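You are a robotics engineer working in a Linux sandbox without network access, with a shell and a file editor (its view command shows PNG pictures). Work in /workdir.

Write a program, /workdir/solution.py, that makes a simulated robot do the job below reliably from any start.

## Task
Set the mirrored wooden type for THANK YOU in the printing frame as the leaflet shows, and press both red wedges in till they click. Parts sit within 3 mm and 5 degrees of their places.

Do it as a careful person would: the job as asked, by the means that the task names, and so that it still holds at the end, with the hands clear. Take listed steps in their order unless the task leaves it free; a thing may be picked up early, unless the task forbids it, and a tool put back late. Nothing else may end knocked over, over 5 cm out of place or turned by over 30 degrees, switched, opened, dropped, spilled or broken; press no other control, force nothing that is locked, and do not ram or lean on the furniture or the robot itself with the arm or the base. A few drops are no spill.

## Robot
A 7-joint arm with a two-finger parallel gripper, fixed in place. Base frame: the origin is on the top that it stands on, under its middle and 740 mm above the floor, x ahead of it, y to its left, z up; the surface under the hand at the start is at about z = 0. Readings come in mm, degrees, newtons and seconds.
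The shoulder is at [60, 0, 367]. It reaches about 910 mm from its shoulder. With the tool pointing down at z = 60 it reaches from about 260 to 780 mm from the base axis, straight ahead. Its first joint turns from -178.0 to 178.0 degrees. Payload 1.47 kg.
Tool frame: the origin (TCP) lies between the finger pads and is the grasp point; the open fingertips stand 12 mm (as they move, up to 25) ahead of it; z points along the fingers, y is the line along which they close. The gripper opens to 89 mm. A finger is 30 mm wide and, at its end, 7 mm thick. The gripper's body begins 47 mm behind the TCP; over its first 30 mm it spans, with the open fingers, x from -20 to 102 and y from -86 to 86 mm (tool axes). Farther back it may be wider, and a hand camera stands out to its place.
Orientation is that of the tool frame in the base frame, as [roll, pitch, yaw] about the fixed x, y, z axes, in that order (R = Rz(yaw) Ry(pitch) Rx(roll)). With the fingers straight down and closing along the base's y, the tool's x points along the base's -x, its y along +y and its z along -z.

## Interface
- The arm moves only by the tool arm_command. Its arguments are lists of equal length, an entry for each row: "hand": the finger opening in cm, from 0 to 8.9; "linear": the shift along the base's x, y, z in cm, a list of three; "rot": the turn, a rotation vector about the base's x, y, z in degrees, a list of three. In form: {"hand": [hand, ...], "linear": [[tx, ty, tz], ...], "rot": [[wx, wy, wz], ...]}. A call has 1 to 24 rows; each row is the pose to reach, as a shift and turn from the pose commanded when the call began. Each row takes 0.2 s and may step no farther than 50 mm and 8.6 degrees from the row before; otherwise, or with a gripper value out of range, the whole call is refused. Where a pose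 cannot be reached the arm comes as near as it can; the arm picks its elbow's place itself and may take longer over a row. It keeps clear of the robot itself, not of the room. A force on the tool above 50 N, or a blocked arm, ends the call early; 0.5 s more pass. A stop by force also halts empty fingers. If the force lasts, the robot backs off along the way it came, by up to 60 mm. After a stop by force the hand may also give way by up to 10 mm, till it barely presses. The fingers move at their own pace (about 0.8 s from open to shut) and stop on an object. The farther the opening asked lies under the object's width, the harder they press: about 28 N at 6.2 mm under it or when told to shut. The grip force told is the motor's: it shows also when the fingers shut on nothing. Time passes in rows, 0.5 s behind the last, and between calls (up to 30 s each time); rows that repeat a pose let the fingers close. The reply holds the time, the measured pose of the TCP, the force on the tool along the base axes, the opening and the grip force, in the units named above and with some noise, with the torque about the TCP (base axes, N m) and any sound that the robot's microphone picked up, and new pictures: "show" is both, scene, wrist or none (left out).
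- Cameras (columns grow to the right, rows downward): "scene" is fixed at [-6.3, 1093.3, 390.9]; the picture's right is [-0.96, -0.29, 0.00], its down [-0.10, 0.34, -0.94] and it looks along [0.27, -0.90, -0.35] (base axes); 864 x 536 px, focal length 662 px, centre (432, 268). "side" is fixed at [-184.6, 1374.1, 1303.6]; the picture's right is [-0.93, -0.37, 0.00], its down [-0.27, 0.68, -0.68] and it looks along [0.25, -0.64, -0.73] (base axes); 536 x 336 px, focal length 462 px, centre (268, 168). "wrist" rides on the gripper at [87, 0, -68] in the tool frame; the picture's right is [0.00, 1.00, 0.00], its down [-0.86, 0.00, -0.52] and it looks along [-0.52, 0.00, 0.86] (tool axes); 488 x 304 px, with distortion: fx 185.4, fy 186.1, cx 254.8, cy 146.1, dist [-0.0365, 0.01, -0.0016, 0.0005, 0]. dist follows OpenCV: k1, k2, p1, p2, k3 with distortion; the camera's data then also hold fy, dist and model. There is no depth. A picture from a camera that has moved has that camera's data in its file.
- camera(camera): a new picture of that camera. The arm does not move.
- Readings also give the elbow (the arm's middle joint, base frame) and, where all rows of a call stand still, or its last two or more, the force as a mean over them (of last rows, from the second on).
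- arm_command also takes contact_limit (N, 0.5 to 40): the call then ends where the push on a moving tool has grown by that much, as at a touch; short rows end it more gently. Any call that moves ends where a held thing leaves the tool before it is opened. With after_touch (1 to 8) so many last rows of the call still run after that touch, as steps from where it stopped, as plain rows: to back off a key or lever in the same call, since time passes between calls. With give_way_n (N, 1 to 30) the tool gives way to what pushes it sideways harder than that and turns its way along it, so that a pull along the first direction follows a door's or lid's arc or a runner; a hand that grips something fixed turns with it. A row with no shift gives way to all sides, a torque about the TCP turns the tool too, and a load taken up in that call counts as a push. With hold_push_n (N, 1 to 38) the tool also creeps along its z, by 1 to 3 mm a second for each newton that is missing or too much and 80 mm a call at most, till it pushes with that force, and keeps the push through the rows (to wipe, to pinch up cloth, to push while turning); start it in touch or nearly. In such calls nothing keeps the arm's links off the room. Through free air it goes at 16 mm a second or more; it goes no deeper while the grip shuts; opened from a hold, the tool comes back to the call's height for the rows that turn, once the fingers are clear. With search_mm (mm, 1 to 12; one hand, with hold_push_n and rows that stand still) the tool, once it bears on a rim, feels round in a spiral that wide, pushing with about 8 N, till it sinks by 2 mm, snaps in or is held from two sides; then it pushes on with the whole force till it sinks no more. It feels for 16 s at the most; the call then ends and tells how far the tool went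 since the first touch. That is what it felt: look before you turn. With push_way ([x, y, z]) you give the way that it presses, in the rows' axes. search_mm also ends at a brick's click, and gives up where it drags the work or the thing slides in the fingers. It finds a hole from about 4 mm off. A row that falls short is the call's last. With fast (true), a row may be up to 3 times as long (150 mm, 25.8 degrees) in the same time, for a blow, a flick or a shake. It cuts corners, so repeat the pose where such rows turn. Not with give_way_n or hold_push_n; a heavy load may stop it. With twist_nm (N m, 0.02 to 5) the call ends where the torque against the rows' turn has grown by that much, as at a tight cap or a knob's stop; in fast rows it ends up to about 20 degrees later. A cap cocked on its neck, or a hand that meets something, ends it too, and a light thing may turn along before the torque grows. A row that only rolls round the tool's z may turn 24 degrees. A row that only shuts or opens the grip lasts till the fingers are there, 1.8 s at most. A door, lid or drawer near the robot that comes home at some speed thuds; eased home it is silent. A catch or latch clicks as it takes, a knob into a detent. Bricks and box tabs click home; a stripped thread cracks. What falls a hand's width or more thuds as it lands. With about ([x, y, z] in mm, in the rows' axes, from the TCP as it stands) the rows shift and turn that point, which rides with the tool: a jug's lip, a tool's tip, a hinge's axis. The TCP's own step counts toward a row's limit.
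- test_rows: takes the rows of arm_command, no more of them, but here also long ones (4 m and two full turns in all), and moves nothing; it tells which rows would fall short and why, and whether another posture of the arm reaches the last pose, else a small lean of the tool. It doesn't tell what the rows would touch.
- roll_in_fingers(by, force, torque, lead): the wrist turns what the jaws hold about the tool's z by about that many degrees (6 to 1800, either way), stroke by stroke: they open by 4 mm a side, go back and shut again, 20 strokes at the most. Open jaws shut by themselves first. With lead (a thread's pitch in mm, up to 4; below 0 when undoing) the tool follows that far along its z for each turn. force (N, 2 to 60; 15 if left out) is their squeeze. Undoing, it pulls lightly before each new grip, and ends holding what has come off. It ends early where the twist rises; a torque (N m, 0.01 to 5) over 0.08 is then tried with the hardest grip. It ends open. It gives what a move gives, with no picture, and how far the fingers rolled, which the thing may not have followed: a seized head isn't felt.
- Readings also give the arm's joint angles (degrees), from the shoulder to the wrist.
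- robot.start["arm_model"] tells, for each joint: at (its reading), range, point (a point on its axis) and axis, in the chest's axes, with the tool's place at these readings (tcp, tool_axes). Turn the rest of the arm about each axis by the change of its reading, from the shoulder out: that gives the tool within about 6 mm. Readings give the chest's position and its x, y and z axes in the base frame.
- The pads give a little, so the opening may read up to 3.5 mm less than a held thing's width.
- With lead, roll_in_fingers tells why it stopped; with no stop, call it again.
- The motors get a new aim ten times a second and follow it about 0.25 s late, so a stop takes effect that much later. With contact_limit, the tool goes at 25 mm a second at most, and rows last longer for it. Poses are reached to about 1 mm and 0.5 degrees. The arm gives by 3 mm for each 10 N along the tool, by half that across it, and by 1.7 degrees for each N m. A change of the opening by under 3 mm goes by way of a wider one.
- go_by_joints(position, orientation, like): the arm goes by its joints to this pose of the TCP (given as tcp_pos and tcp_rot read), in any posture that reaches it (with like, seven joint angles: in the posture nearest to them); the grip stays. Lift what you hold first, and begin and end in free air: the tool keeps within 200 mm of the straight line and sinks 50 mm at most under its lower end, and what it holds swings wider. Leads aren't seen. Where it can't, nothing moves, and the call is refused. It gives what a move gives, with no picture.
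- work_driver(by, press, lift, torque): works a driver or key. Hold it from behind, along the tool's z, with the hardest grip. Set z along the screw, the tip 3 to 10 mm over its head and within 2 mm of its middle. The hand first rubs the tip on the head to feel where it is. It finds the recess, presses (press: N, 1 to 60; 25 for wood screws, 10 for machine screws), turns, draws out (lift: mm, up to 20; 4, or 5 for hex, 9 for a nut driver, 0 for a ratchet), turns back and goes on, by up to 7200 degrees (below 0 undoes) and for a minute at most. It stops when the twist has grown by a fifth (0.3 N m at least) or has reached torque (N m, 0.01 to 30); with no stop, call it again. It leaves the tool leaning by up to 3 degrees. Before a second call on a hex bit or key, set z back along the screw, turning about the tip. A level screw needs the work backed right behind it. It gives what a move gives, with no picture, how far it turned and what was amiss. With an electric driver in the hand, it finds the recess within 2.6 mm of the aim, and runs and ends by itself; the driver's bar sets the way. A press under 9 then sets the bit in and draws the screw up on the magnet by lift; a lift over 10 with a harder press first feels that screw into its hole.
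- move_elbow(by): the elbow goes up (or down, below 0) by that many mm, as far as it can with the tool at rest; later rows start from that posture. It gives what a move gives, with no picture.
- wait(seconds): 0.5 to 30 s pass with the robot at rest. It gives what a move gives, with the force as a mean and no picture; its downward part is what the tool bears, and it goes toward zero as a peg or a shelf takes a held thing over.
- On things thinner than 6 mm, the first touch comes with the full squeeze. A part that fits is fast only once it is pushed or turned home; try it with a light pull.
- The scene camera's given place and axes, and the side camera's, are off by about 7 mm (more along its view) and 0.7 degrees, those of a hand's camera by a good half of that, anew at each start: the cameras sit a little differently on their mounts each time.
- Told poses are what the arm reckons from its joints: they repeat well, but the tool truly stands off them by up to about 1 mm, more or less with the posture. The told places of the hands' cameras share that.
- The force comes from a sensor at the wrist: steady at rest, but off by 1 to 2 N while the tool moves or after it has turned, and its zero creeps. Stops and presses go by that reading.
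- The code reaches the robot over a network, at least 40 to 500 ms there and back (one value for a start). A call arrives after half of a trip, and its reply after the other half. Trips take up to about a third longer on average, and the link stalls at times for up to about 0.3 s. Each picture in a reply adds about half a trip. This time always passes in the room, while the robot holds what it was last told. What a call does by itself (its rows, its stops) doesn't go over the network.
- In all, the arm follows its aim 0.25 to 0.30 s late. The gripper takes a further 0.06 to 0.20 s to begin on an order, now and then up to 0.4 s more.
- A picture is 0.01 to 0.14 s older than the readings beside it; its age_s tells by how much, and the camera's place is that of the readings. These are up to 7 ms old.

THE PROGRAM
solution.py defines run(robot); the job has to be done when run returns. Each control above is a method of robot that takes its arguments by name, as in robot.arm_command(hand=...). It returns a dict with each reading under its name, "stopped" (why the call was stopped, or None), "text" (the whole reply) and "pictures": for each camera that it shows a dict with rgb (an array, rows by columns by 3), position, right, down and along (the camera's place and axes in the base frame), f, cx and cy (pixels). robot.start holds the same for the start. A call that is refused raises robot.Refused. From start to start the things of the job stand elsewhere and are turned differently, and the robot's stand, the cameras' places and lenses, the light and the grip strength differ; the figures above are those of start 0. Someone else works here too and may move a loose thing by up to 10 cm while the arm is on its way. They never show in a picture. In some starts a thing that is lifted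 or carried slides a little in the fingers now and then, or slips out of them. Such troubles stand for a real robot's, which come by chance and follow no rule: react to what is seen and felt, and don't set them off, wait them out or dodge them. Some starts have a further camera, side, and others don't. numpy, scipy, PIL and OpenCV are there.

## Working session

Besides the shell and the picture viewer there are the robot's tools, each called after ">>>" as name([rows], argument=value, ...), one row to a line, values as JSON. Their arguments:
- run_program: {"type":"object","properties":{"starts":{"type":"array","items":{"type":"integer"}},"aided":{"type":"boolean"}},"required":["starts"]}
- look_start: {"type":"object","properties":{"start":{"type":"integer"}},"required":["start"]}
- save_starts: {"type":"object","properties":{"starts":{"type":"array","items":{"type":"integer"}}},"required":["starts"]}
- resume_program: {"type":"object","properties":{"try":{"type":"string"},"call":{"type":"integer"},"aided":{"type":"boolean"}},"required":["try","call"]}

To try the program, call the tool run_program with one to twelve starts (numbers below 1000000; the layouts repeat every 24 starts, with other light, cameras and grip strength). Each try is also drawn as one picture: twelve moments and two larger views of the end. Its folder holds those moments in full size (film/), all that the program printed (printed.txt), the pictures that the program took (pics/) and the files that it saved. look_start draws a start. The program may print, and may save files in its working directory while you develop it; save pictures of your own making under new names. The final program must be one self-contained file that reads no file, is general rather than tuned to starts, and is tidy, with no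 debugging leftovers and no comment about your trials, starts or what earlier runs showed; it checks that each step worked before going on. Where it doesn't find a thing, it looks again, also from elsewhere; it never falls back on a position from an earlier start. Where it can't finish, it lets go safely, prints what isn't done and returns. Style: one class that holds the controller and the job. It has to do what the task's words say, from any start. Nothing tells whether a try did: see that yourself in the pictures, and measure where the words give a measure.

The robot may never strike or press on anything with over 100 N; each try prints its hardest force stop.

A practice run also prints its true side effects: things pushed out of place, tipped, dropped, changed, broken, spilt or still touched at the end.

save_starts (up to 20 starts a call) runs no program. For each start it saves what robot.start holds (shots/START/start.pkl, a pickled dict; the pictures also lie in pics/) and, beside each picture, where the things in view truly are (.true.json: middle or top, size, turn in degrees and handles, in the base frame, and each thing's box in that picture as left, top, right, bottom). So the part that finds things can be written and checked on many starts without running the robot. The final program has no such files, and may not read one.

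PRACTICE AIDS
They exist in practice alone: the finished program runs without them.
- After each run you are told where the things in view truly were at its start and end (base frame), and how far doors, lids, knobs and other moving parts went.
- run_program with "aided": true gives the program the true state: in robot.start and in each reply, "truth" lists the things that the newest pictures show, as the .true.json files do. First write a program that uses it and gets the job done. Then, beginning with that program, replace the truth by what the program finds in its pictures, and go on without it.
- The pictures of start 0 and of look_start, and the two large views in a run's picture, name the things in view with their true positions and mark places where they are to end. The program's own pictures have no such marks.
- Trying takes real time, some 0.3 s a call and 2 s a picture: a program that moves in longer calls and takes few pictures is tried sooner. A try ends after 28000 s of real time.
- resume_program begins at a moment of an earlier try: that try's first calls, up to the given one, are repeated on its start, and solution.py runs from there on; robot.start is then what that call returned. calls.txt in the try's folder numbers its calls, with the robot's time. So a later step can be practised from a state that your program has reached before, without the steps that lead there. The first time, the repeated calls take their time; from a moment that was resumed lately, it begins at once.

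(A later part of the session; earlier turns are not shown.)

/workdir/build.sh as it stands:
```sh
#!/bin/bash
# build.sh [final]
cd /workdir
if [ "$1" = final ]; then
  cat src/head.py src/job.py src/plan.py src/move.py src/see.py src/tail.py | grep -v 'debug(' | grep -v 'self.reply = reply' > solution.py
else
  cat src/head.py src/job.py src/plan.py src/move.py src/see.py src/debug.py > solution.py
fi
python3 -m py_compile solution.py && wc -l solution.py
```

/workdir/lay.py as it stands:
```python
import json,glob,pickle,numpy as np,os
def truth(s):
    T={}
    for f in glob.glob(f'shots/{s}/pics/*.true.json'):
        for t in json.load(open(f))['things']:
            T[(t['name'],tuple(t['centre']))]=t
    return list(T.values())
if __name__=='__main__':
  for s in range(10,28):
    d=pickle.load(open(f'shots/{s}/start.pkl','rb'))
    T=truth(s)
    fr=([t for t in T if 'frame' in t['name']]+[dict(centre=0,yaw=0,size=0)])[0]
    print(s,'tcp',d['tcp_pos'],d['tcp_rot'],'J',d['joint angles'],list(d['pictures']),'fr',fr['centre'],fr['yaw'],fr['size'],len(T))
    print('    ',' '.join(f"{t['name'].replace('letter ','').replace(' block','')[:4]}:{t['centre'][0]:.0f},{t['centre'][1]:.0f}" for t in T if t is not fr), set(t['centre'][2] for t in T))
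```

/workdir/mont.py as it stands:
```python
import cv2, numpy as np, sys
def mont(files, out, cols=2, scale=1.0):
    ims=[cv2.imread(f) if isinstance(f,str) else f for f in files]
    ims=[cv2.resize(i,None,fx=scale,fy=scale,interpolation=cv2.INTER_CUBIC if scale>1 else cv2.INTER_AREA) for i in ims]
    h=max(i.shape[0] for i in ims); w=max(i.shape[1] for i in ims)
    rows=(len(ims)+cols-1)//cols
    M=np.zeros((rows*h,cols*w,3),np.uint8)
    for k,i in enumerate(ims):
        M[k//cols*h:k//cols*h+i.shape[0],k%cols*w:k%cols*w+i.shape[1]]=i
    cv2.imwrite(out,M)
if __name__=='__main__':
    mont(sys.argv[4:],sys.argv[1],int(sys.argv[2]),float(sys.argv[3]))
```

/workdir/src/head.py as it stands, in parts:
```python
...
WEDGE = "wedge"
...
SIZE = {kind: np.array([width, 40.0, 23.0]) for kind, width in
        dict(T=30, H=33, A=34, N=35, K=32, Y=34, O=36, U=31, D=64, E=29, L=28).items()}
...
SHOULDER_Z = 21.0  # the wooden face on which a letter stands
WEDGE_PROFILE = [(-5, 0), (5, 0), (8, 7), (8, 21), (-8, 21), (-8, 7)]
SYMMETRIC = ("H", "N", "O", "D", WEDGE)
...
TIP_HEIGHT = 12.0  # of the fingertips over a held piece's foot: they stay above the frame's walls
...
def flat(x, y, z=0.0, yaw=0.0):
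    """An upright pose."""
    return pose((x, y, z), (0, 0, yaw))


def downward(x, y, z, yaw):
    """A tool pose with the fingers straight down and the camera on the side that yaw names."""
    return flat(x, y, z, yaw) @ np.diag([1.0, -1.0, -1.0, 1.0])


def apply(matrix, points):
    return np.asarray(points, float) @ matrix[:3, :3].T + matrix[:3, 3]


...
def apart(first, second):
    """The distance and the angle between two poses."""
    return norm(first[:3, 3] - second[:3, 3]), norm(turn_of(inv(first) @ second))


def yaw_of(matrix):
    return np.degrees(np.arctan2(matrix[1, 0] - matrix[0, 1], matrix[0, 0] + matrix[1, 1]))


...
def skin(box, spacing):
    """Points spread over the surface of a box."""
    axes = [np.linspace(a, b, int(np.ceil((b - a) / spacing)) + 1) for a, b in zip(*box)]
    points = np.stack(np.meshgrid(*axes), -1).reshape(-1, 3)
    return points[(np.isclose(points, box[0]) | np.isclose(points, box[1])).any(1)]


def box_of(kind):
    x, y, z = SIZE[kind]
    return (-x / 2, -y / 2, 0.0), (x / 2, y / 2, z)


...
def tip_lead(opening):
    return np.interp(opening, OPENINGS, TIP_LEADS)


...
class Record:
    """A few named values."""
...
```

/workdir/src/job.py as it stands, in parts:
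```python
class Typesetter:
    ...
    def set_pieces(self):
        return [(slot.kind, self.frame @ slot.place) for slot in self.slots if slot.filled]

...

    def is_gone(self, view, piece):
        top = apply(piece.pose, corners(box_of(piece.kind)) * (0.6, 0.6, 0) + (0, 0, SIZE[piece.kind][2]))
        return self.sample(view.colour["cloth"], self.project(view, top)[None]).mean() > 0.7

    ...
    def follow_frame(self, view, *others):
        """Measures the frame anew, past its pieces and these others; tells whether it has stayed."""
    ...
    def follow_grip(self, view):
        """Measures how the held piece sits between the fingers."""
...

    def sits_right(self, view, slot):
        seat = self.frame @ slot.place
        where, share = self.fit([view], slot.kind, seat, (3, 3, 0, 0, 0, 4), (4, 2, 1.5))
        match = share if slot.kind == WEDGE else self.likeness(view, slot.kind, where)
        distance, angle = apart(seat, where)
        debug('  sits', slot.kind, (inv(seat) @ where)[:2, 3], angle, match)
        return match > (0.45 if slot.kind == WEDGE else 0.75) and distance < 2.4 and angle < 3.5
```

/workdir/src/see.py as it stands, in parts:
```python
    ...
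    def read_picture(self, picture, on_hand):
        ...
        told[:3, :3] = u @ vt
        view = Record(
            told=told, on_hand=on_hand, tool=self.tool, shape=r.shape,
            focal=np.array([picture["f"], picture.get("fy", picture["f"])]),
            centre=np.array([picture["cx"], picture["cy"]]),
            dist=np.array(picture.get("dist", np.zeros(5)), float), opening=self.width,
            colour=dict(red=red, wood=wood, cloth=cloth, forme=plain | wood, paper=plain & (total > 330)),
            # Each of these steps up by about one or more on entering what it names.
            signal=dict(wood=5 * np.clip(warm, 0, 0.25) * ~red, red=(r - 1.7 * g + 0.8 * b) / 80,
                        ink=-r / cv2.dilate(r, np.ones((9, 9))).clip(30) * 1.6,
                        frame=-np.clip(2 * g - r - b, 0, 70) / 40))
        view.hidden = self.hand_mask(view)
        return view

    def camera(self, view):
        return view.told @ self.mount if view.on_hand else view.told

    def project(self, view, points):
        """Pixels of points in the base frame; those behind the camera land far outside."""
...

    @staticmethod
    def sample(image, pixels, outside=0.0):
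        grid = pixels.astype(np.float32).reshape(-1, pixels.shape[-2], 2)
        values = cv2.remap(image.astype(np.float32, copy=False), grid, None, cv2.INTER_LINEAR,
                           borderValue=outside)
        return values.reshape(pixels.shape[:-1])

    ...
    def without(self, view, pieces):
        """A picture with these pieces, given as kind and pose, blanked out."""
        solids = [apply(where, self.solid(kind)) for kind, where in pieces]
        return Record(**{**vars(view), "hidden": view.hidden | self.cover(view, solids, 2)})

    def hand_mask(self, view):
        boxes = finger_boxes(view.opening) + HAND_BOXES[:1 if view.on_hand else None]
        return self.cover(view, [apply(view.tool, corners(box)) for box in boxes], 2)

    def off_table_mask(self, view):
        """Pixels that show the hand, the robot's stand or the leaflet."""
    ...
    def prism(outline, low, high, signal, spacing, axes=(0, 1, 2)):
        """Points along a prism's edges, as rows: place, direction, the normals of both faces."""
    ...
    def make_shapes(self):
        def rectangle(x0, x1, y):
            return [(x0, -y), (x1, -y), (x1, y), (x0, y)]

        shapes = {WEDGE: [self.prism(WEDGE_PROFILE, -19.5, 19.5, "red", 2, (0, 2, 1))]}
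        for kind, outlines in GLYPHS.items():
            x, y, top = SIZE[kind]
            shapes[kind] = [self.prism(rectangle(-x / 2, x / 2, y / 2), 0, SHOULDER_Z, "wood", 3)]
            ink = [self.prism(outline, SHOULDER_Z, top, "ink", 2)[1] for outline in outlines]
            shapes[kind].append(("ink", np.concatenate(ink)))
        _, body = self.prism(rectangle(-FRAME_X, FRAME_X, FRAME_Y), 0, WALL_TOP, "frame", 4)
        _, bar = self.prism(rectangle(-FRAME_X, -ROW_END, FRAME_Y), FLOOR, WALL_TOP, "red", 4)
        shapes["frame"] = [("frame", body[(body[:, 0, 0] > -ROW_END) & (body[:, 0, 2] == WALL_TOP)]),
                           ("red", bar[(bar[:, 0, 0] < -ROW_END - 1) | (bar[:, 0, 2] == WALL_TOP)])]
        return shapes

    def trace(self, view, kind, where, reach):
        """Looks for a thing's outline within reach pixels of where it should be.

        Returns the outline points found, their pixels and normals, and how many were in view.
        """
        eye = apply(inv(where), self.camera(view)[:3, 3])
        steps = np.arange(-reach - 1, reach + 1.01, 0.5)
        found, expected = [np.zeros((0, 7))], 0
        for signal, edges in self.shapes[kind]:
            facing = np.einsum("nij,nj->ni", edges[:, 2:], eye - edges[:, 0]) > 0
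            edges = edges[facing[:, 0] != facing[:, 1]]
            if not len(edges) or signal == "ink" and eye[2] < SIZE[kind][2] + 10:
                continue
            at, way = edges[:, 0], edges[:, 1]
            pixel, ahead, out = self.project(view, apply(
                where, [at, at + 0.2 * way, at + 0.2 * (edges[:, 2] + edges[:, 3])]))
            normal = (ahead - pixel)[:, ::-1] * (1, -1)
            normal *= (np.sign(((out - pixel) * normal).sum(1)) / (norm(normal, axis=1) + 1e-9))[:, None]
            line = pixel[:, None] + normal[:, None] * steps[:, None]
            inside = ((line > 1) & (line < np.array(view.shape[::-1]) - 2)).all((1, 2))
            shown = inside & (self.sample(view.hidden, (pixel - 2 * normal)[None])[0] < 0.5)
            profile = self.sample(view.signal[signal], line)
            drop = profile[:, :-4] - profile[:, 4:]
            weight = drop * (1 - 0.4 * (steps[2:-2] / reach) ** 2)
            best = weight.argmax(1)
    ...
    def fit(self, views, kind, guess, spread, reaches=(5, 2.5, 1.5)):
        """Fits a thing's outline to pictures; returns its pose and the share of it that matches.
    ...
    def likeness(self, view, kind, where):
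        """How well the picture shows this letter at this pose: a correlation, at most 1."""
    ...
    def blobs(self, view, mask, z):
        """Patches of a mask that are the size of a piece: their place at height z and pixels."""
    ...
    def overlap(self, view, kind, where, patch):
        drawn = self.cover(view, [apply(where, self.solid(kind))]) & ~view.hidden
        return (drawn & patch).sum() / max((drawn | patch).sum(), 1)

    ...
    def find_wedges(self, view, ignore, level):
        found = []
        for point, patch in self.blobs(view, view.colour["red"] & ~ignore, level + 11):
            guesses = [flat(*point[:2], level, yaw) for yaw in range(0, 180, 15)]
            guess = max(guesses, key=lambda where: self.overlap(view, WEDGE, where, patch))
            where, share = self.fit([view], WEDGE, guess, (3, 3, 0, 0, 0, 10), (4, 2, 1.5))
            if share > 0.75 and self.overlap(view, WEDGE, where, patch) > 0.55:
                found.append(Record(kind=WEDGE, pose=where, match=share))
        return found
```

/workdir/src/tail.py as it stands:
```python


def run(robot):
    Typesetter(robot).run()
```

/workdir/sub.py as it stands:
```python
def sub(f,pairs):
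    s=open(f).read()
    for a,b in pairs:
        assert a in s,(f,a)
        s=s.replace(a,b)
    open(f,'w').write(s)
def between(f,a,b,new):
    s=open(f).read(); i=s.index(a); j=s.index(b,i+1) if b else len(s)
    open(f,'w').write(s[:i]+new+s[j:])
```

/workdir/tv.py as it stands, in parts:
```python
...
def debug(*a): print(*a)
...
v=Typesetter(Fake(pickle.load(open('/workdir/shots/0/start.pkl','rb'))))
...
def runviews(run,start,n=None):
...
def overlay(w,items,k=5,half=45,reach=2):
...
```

```bash
cd /workdir && python3 - <<'E'
from sub import *
sub('src/head.py',[("[(-5, 0), (5, 0), (8, 7), (8, 21), (-8, 21), (-8, 7)]","[(-4.75, 0), (4.75, 0), (8, 18), (8, 21), (-8, 21), (-8, 18)]")])
sub('src/see.py',[("""            facing = np.einsum("nij,nj->ni", edges[:, 2:], eye - edges[:, 0]) > 0
            edges = edges[facing[:, 0] != facing[:, 1]]
            if not len(edges) or signal == "ink" and eye[2] < SIZE[kind][2] + 10:
                continue
            at, way = edges[:, 0], edges[:, 1]
            pixel, ahead, out = self.project(view, apply(
                where, [at, at + 0.2 * way, at + 0.2 * (edges[:, 2] + edges[:, 3])]))
""","""            at, way, first, second = np.moveaxis(edges, 1, 0)
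            sight = (eye - at) / norm(eye - at, axis=1)[:, None]
            facing = np.sort([(first * sight).sum(1), (second * sight).sum(1)], axis=0)
            rim = (facing[0] <= 0) & (facing[1] > 0)
            # On a wedge, the edge from its lit upper face to a shaded side counts too.
            rise = (second - first) @ where[2, :3]
            crease = (facing[0] > 0.35) & (np.abs(rise) > 0.7) & (kind == WEDGE)
            outward = np.where(crease[:, None], (first - second) * np.sign(rise)[:, None], first + second)
            at, way, outward = at[rim | crease], way[rim | crease], outward[rim | crease]
            if not len(at) or signal == "ink" and eye[2] < SIZE[kind][2] + 10:
                continue
            pixel, ahead, out = self.project(view, apply(where, [at, at + 0.2 * way, at + 0.2 * outward]))
""")])
E
cat > t10.py <<'E'
exec(open('tv.py').read())
W=runviews(9,8)
H=[w for w in W if 37<w.opening<39.4][:3]; m8=v.mount
W2=runviews(9,17); H+=[w for w in W2 if 37<w.opening<39.4][:1]; m17=v.mount
W3=runviews(9,0); H+=[w for w in W3 if 37<w.opening<39.4][:2]; m0=v.mount
M=[m8]*3+[m17,m0,m0]
ims=[];o=''
for w,m in zip(H,M):
    v.mount=m; w.hidden=v.hand_mask(w)
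    g=inv(downward(-10,0,TIP_HEIGHT+tip_lead(39),180)); v.held=Record(kind=WEDGE,grip=g)
    v.follow_grip(w)
    ims.append(overlay(w,[(WEDGE,w.tool@v.held.grip)],k=5,half=50,reach=3))
mont(ims,'v/a.png',3,1)
# in-slot wedges
for w in W3[-12:]:
    for s in v.slots: s.filled=True
    v.follow_frame(w) if v.fit([v.without(w,v.set_pieces())],"frame",v.frame,(2,2,.7,0,0,1))[1]>.5 else None
    for s in v.slots[-2:]: v.sits_right(w,s)
E
python3 t10.py
```

```text
  grip [-3.04 -0.54  0.96] [-0.01 20.19 -0.07] 0.8723404255319149 (0, 0, 20)
  grip [-3.41 -0.8   1.52] [ 0.18 19.46  1.01] 0.8541666666666666 (0, 0, 20)
  grip [-1.95 -0.09  1.35] [ 0.04 20.81  0.25] 0.9148936170212766 (0, 0, 20)
  grip [-2.96 -0.33  1.55] [-0.02 19.99 -0.11] 0.8936170212765957 (0, 0, 20)
  grip [-0.58  0.44 -5.41] [0.01 7.85 0.13] 0.7323943661971831 (0, 0, 10)
  grip [-1.91  0.57  0.37] [ 0.04 19.53  0.41] 0.8979591836734694 (0, 4, 10)
  frame [ 0.97  0.37 -1.31] -0.02300431148832835 0.98989898989899
  sits wedge [-0.  0.] 1.5414800961314625e-17 0.0
  sits wedge [-0.  0.] 1.5414800961314625e-17 0.0
  frame [ 2.06 -0.57 -2.3 ] -0.207208967996945 1.0
  sits wedge [-7.57  8.11] 0.3554946627706182 0.2727272727272727
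  sits wedge [-7.43  2.35] 0.04817498959906729 0.30985915492957744
  frame [-0.97 -0.24 -2.12] 0.29319929719447124 1.0
  sits wedge [-0.  0.] 2.4848083448933725e-17 0.0
  sits wedge [-0.  0.] 2.4848083448933725e-17 0.0
  frame [-0.86  0.76 -1.46] -0.09888021986860814 0.9897959183673469
  sits wedge [ 0. -0.] 2.4427187419479998e-17 0.0
  sits wedge [0. 0.] 2.4427187419479998e-17 0.0
  frame [-0.19  0.46 -1.42] -0.011245808800730955 1.0
  sits wedge [-1.56 -0.27] 0.10918624609551407 0.6808510638297872
  sits wedge [-0.  0.] 0.0 0.0
  sits wedge [0. 0.] 0.0 0.0
  sits wedge [-0.  0.] 0.0 0.0
  frame [-0.28 -0.2  -1.38] 0.018238297271982524 0.9381443298969072
  sits wedge [-1.85 -0.52] 0.3216343522261622 0.4065934065934066
  sits wedge [0. 0.] 8.778882175047991e-18 0.0
  frame [-0.05  0.14 -1.22] 0.02340794996892955 1.0
  sits wedge [-1.58 -0.36] 0.2517980280251525 0.42857142857142855
  sits wedge [-0.83 -0.22] 0.12602594273343615 0.6914893617021277
  frame [ 0.68  1.22 -1.49] 0.25995905445013057 0.7966101694915254
  sits wedge [-1.76 -1.63] 0.5081512813772174 0.4430379746835443
  sits wedge [-1.7  -1.57] 0.6443359879583264 0.569620253164557
  frame [-1.36 -1.27 -1.04] -0.21579764605900306 1.0
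  sits wedge [-0.47 -0.77] 0.6059186771167984 0.5569620253164557
  sits wedge [0.14 0.59] 0.4020441863022435 0.8591549295774648
  frame [ 0.76 -1.1  -1.17] -0.10179028861541817 1.0
  sits wedge [ 0. -0.] 1.4913516051230733e-17 0.0
  sits wedge [0. 0.] 1.4913516051230733e-17 0.0
  frame [-0.88 -0.17 -0.8 ] 0.08228894215873468 1.0
  sits wedge [0. 0.] 1.9481402795846063e-17 0.0
  sits wedge [0. 0.] 1.9481402795846063e-17 0.0
```

View /workdir/v/a.png

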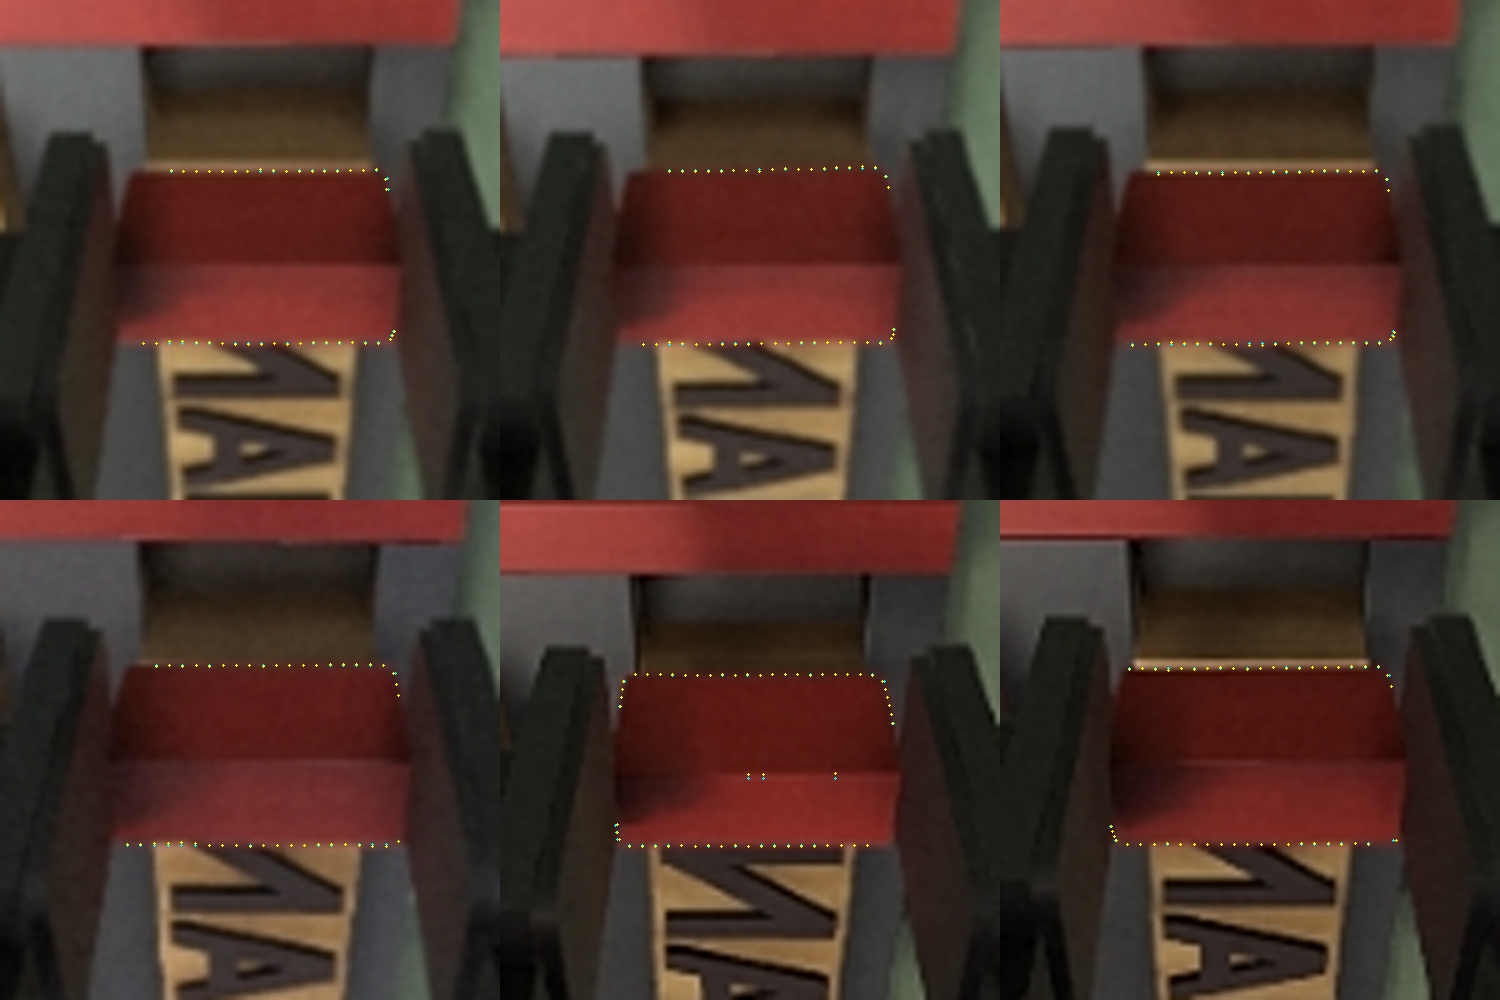

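```bash
cd /workdir && python3 - <<'E'
from sub import *
between('src/see.py',"            rim = (facing[0] <= 0)","            if not len(at) or signal","""            if signal == "light":  # creases, from a lit upper face to a shaded side
                rise = (second - first) @ where[2, :3]
                used, outward = (facing[0] > 0.3) & (np.abs(rise) > 0.6), (first - second) * rise[:, None]
            else:
                used, outward = (facing[0] <= 0) & (facing[1] > 0), first + second
            at, way, outward = at[used], way[used], outward[used]
""")
sub('src/see.py',[("""        shapes = {WEDGE: [self.prism(WEDGE_PROFILE, -19.5, 19.5, "red", 2, (0, 2, 1))]}
""","""        shapes = {WEDGE: [self.prism(WEDGE_PROFILE, -19.5, 19.5, signal, 2, (0, 2, 1))
                          for signal in ("red", "light")]}
"""),("red=(r - 1.7 * g + 0.8 * b) / 80,","red=(r - 1.7 * g + 0.8 * b) / 80,\n                        light=np.log(r + 20) * 1.5,")])
between('src/job.py',"    def sits_right",None,'''    def sits_right(self, view, slot):
        seat = self.frame @ slot.place
        if slot.kind == WEDGE:
            debug('  sits', slot.kind, self.top_share(view, WEDGE, seat, "red"))
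            return self.top_share(view, WEDGE, seat, "red") > 0.85
        where, _ = self.fit([view], slot.kind, seat, (3, 3, 0, 0, 0, 4), (4, 2, 1.5))
        distance, angle = apart(seat, where)
        debug('  sits', slot.kind, (inv(seat) @ where)[:2, 3], angle, self.likeness(view, slot.kind, where))
        return self.likeness(view, slot.kind, where) > 0.75 and distance < 2.4 and angle < 3.5

''')
between('src/job.py',"    def is_gone","    @staticmethod\n    def lies_on_cloth",'''    def top_share(self, view, kind, where, colour):
        """How much of the middle of a piece's top shows this colour."""
        top = skin(box_of(kind), 6) * (0.7, 0.7, 0) + (0, 0, SIZE[kind][2])
        return self.sample(view.colour[colour], self.project(view, apply(where, top))[None]).mean()

    def is_gone(self, view, piece):
        return self.top_share(view, piece.kind, piece.pose, "cloth") > 0.7

''')
E
python3 t10.py
```

```text
  grip [-0.1  -0.42 -0.23] [-0.    0.16 -0.15] 0.7878787878787878 (0, 0, 0)
  grip [-0.63 -0.52  0.38] [-0.    0.7   0.62] 0.7777777777777778 (0, 0, 0)
  grip [ 1.27  0.13 -0.09] [-0.    0.1   0.18] 0.7936507936507936 (0, 0, 0)
  grip [-2.96 -0.33  1.55] [-0.02 19.99 -0.11] 0.8936170212765957 (0, 0, 20)
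  grip [-0.58  0.37 -5.13] [0.   5.31 0.1 ] 0.8428571428571429 (0, 0, 0)
  grip [-2.23  0.5   0.64] [ 0.04 20.45  0.43] 0.9347826086956522 (0, 4, 10)
  frame [ 0.97  0.37 -1.31] -0.02300431148832835 0.98989898989899
  sits wedge 0.34891632
  sits wedge 0.0
  frame [ 2.06 -0.57 -2.3 ] -0.207208967996945 1.0
  sits wedge 0.0
  sits wedge 0.0
  frame [-0.97 -0.24 -2.12] 0.29319929719447124 1.0
  sits wedge 0.0
  sits wedge 0.0
  frame [-0.86  0.76 -1.46] -0.09888021986860814 0.9897959183673469
  sits wedge 0.0
  sits wedge 0.0
  frame [-0.19  0.46 -1.42] -0.011245808800730955 1.0
  sits wedge 1.0
  sits wedge 0.0
  sits wedge 0.0
  sits wedge 0.0
  frame [-0.28 -0.2  -1.38] 0.018238297271982524 0.9381443298969072
  sits wedge 1.0
  sits wedge 0.0
  frame [-0.05  0.14 -1.22] 0.02340794996892955 1.0
  sits wedge 1.0
  sits wedge 1.0
  frame [ 0.68  1.22 -1.49] 0.25995905445013057 0.7966101694915254
  sits wedge 1.0
  sits wedge 1.0
  frame [-1.36 -1.27 -1.04] -0.21579764605900306 1.0
  sits wedge 1.0
  sits wedge 1.0
  frame [ 0.76 -1.1  -1.17] -0.10179028861541817 1.0
  sits wedge 0.0
  sits wedge 0.0
  frame [-0.88 -0.17 -0.8 ] 0.08228894215873468 1.0
  sits wedge 0.0
  sits wedge 0.0
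```

View /workdir/v/a.png

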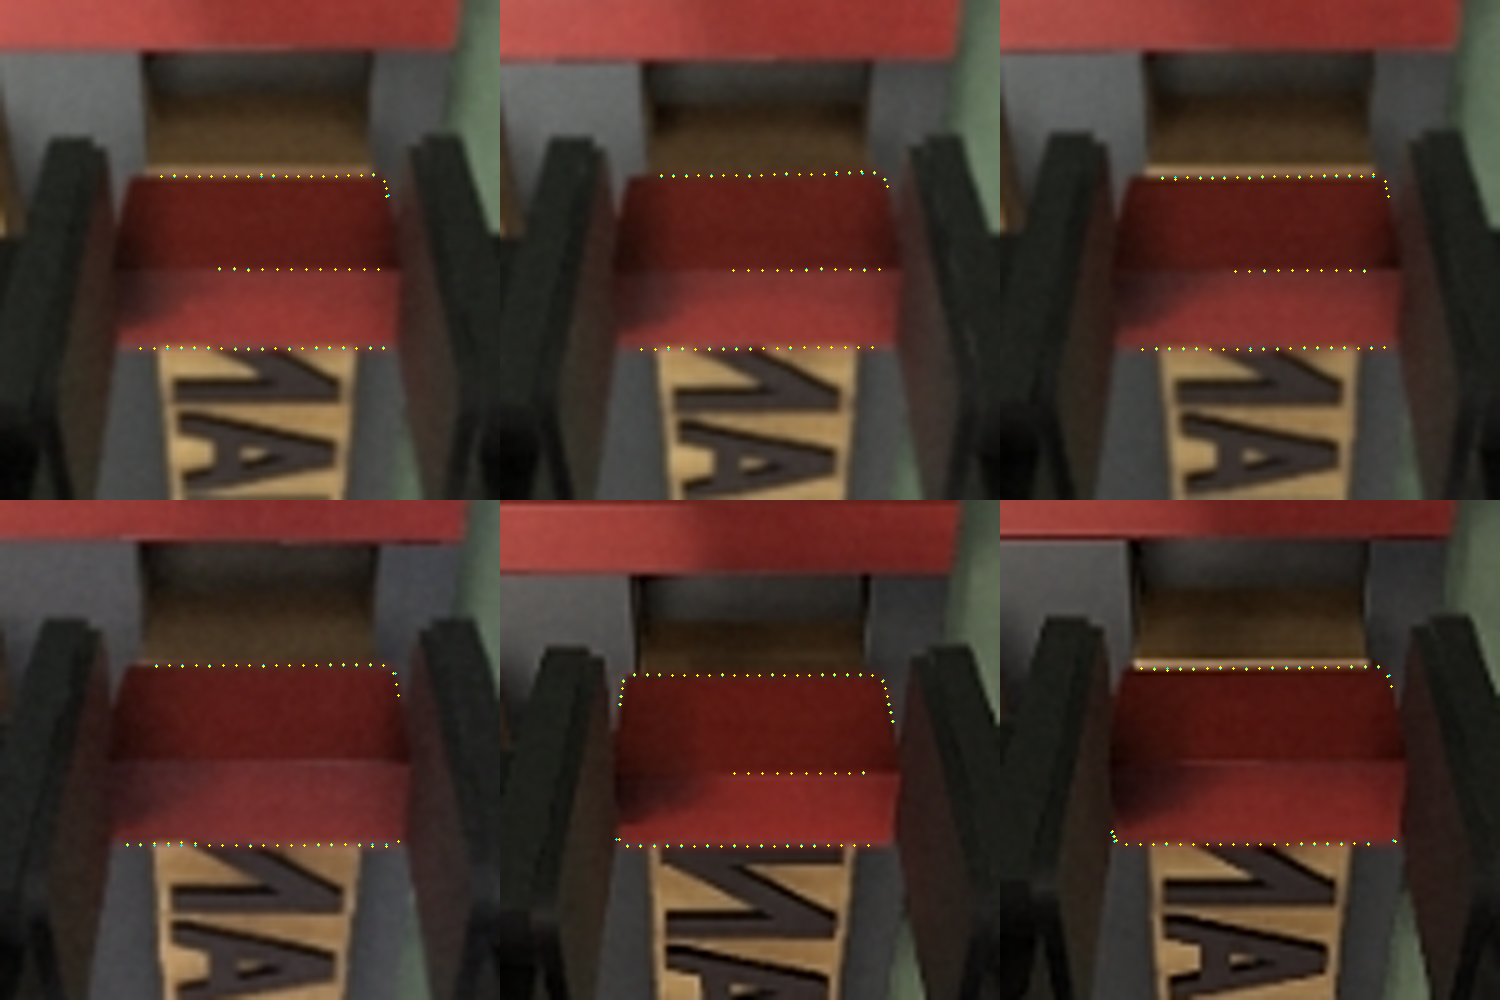

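```bash
cd /workdir && python3 - <<'E'
from sub import *
sub('src/see.py',[("(np.abs(rise) > 0.6)","(np.abs(rise) > 0.3)"),("light=np.log(r + 20) * 1.5,","light=1.3 * np.log(g + b + 15),")])
E
python3 t10.py | head -6
cat > t11.py <<'E'
exec(open('tv.py').read())
# wedge detection on the table in all views of runs
for run,s,Ps in ((9,8,[(162.2,624.6),(281.4,362.7)]),(9,0,[(66.5,514.4),(295.4,76.3)])):
  W=runviews(run,s)
  for i,w in enumerate(W[:34]):
    o=''
    for point, patch in v.blobs(w, w.colour["red"] & ~v.off_table_mask(w), 11):
        if min(norm(point[:2]-p) for p in Ps)>20: continue
        guesses = [flat(*point[:2], 0, yaw) for yaw in range(0, 180, 15)]
        guess = max(guesses, key=lambda where: v.overlap(w, WEDGE, where, patch))
        where, share = v.fit([w], WEDGE, guess, (3, 3, 0, 0, 0, 10), (4, 2, 1.5))
        o+=f' | {where[:2,3].round(1)} {yaw_of(where)%180:.1f} s{share:.2f} o{v.overlap(w,WEDGE,where,patch):.2f} d{apart(where,v.camera(w))[0]:.0f}'
    if o: print(i,o)
E
python3 t11.py
```

```text
  grip [-0.14 -0.42 -0.17] [-0.   -0.09 -0.21] 0.8636363636363636 (0, 0, 0)
  grip [-0.67 -0.53  0.45] [0.   0.43 0.59] 0.873015873015873 (0, 0, 0)
  grip [ 1.23  0.11 -0.01] [ 0.   -0.32  0.27] 0.8870967741935484 (0, 0, 0)
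  grip [-0.91 -0.3   1.21] [-0.   -0.06 -0.03] 0.9180327868852459 (0, 0, 0)
  grip [-0.58  0.37 -5.11] [0.   5.09 0.09] 0.8571428571428571 (0, 0, 0)
  grip [-0.01  0.52  0.19] [-0.   -0.4   0.13] 0.8769230769230769 (0, 0, 0)
0  | [282.  361.5] 11.0 s0.96 o0.70 d441 | [177.3 624.2] 141.8 s0.38 o0.43 d490
1  | [161.9 624.6] 51.0 s1.00 o0.85 d260 | [282.2 362.2] 8.5 s0.96 o0.72 d382
2  | [160.4 626.2] 50.5 s0.79 o0.78 d287 | [281.8 363.3] 8.5 s0.97 o0.79 d355
3  | [279.7 376.8] 30.0 s0.00 o0.35 d235 | [162.5 624. ] 50.5 s0.95 o0.73 d377
4  | [165.4 626.4] 43.0 s0.57 o0.46 d299
5  | [280.9 362.7] 7.7 s0.88 o0.84 d233
6  | [281.2 362.8] 7.7 s0.96 o0.84 d242
7  | [280.7 362.5] 8.3 s0.72 o0.73 d234
9  | [281.5 362.8] 7.4 s0.85 o0.82 d245
10  | [281.2 362.9] 7.9 s0.94 o0.83 d254
11  | [281.2 376.4] 57.0 s0.28 o0.60 d224 | [162.2 623.4] 50.4 s0.96 o0.79 d220
12  | [281.3 362.8] 7.2 s0.90 o0.80 d263
13  | [281.3 362.6] 7.3 s0.97 o0.80 d271
15  | [280.9 363.2] 7.6 s0.95 o0.77 d284
16  | [281.3 362.8] 7.7 s0.95 o0.76 d291
17  | [161.9 624.9] 51.2 s0.92 o0.86 d219 | [283.6 360.5] 7.7 s0.88 o0.72 d450
18  | [281.4 362.9] 7.6 s0.95 o0.75 d310
19  | [281.5 363.1] 7.1 s0.97 o0.74 d315
20  | [281.2 362.1] 7.8 s0.91 o0.84 d199 | [161.7 624.4] 50.7 s0.99 o0.72 d436
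21  | [272.9 359.2] 45.0 s0.00 o0.55 d275
22  | [281.6 362.9] 7.9 s0.87 o0.86 d289
23  | [161.7 621.8] 59.5 s0.34 o0.71 d167
24  | [161.8 624.3] 50.8 s0.59 o0.73 d173 | [281.2 362.3] 8.0 s0.87 o0.69 d335
25  | [281.4 363. ] 7.5 s0.77 o0.86 d294
26  | [280.8 363.2] 7.6 s0.79 o0.82 d300
27  | [162.2 623.5] 50.1 s1.00 o0.91 d165
28  | [281.3 363. ] 7.6 s0.76 o0.81 d311
29  | [281.4 363.3] 8.1 s0.85 o0.79 d318
30  | [281.5 362.5] 7.4 s0.72 o0.68 d197 | [162.3 623.9] 50.4 s0.89 o0.79 d286
31  | [281.7 363. ] 7.8 s0.85 o0.77 d336
32  | [282.3 362.5] 7.6 s0.95 o0.77 d343
33  | [162.6 625. ] 50.5 s0.74 o0.68 d189 | [282.3 363. ] 8.6 s0.91 o0.72 d380
0  | [ 66.9 512.2] 67.8 s0.93 o0.78 d385 | [298.3  76.6] 141.3 s0.99 o0.76 d427
1  | [296.   77.8] 143.2 s0.80 o0.70 d463
2  | [ 68.6 512.2] 67.9 s0.97 o0.73 d392 | [298.   78.1] 141.6 s0.96 o0.67 d460
3  | [ 66.2 512.1] 67.1 s0.98 o0.69 d433
4  | [296.1  75.3] 141.0 s0.89 o0.78 d263
5  | [ 71.8 513.1] 66.9 s0.73 o0.80 d305
7  | [287.8  67.6] 153.4 s0.51 o0.51 d330
10  | [305.8  92.8] 150.0 s0.00 o0.51 d330
11  | [286.1  69.1] 177.3 s0.33 o0.54 d348
12  | [295.2  78. ] 142.1 s0.94 o0.78 d345
14  | [294.6  79.3] 143.9 s0.97 o0.80 d370
15  | [295.1  79.5] 141.8 s0.93 o0.78 d373
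16  | [295.5  77.4] 141.2 s0.92 o0.85 d201
17  | [295.8  76.4] 140.6 s0.90 o0.87 d403
18  | [295.4  78.8] 140.6 s0.99 o0.76 d405
19  | [ 58.7 519.1] 67.8 s0.40 o0.55 d231
21  | [295.4  78.1] 141.6 s1.00 o0.79 d436
23  | [296.2  77.5] 142.8 s1.00 o0.73 d255
25  | [ 78.9 500.8] 16.5 s0.60 o0.47 d382
26  | [ 67.7 513.7] 67.7 s0.98 o0.80 d280
```

```bash
cd /workdir && sed -i 's/if share > 0.75 and self.overlap(view, WEDGE, where, patch) > 0.55:/if share > 0.68 and self.overlap(view, WEDGE, where, patch) > 0.6:/' src/see.py && ./build.sh
```

```text
1283 solution.py
```

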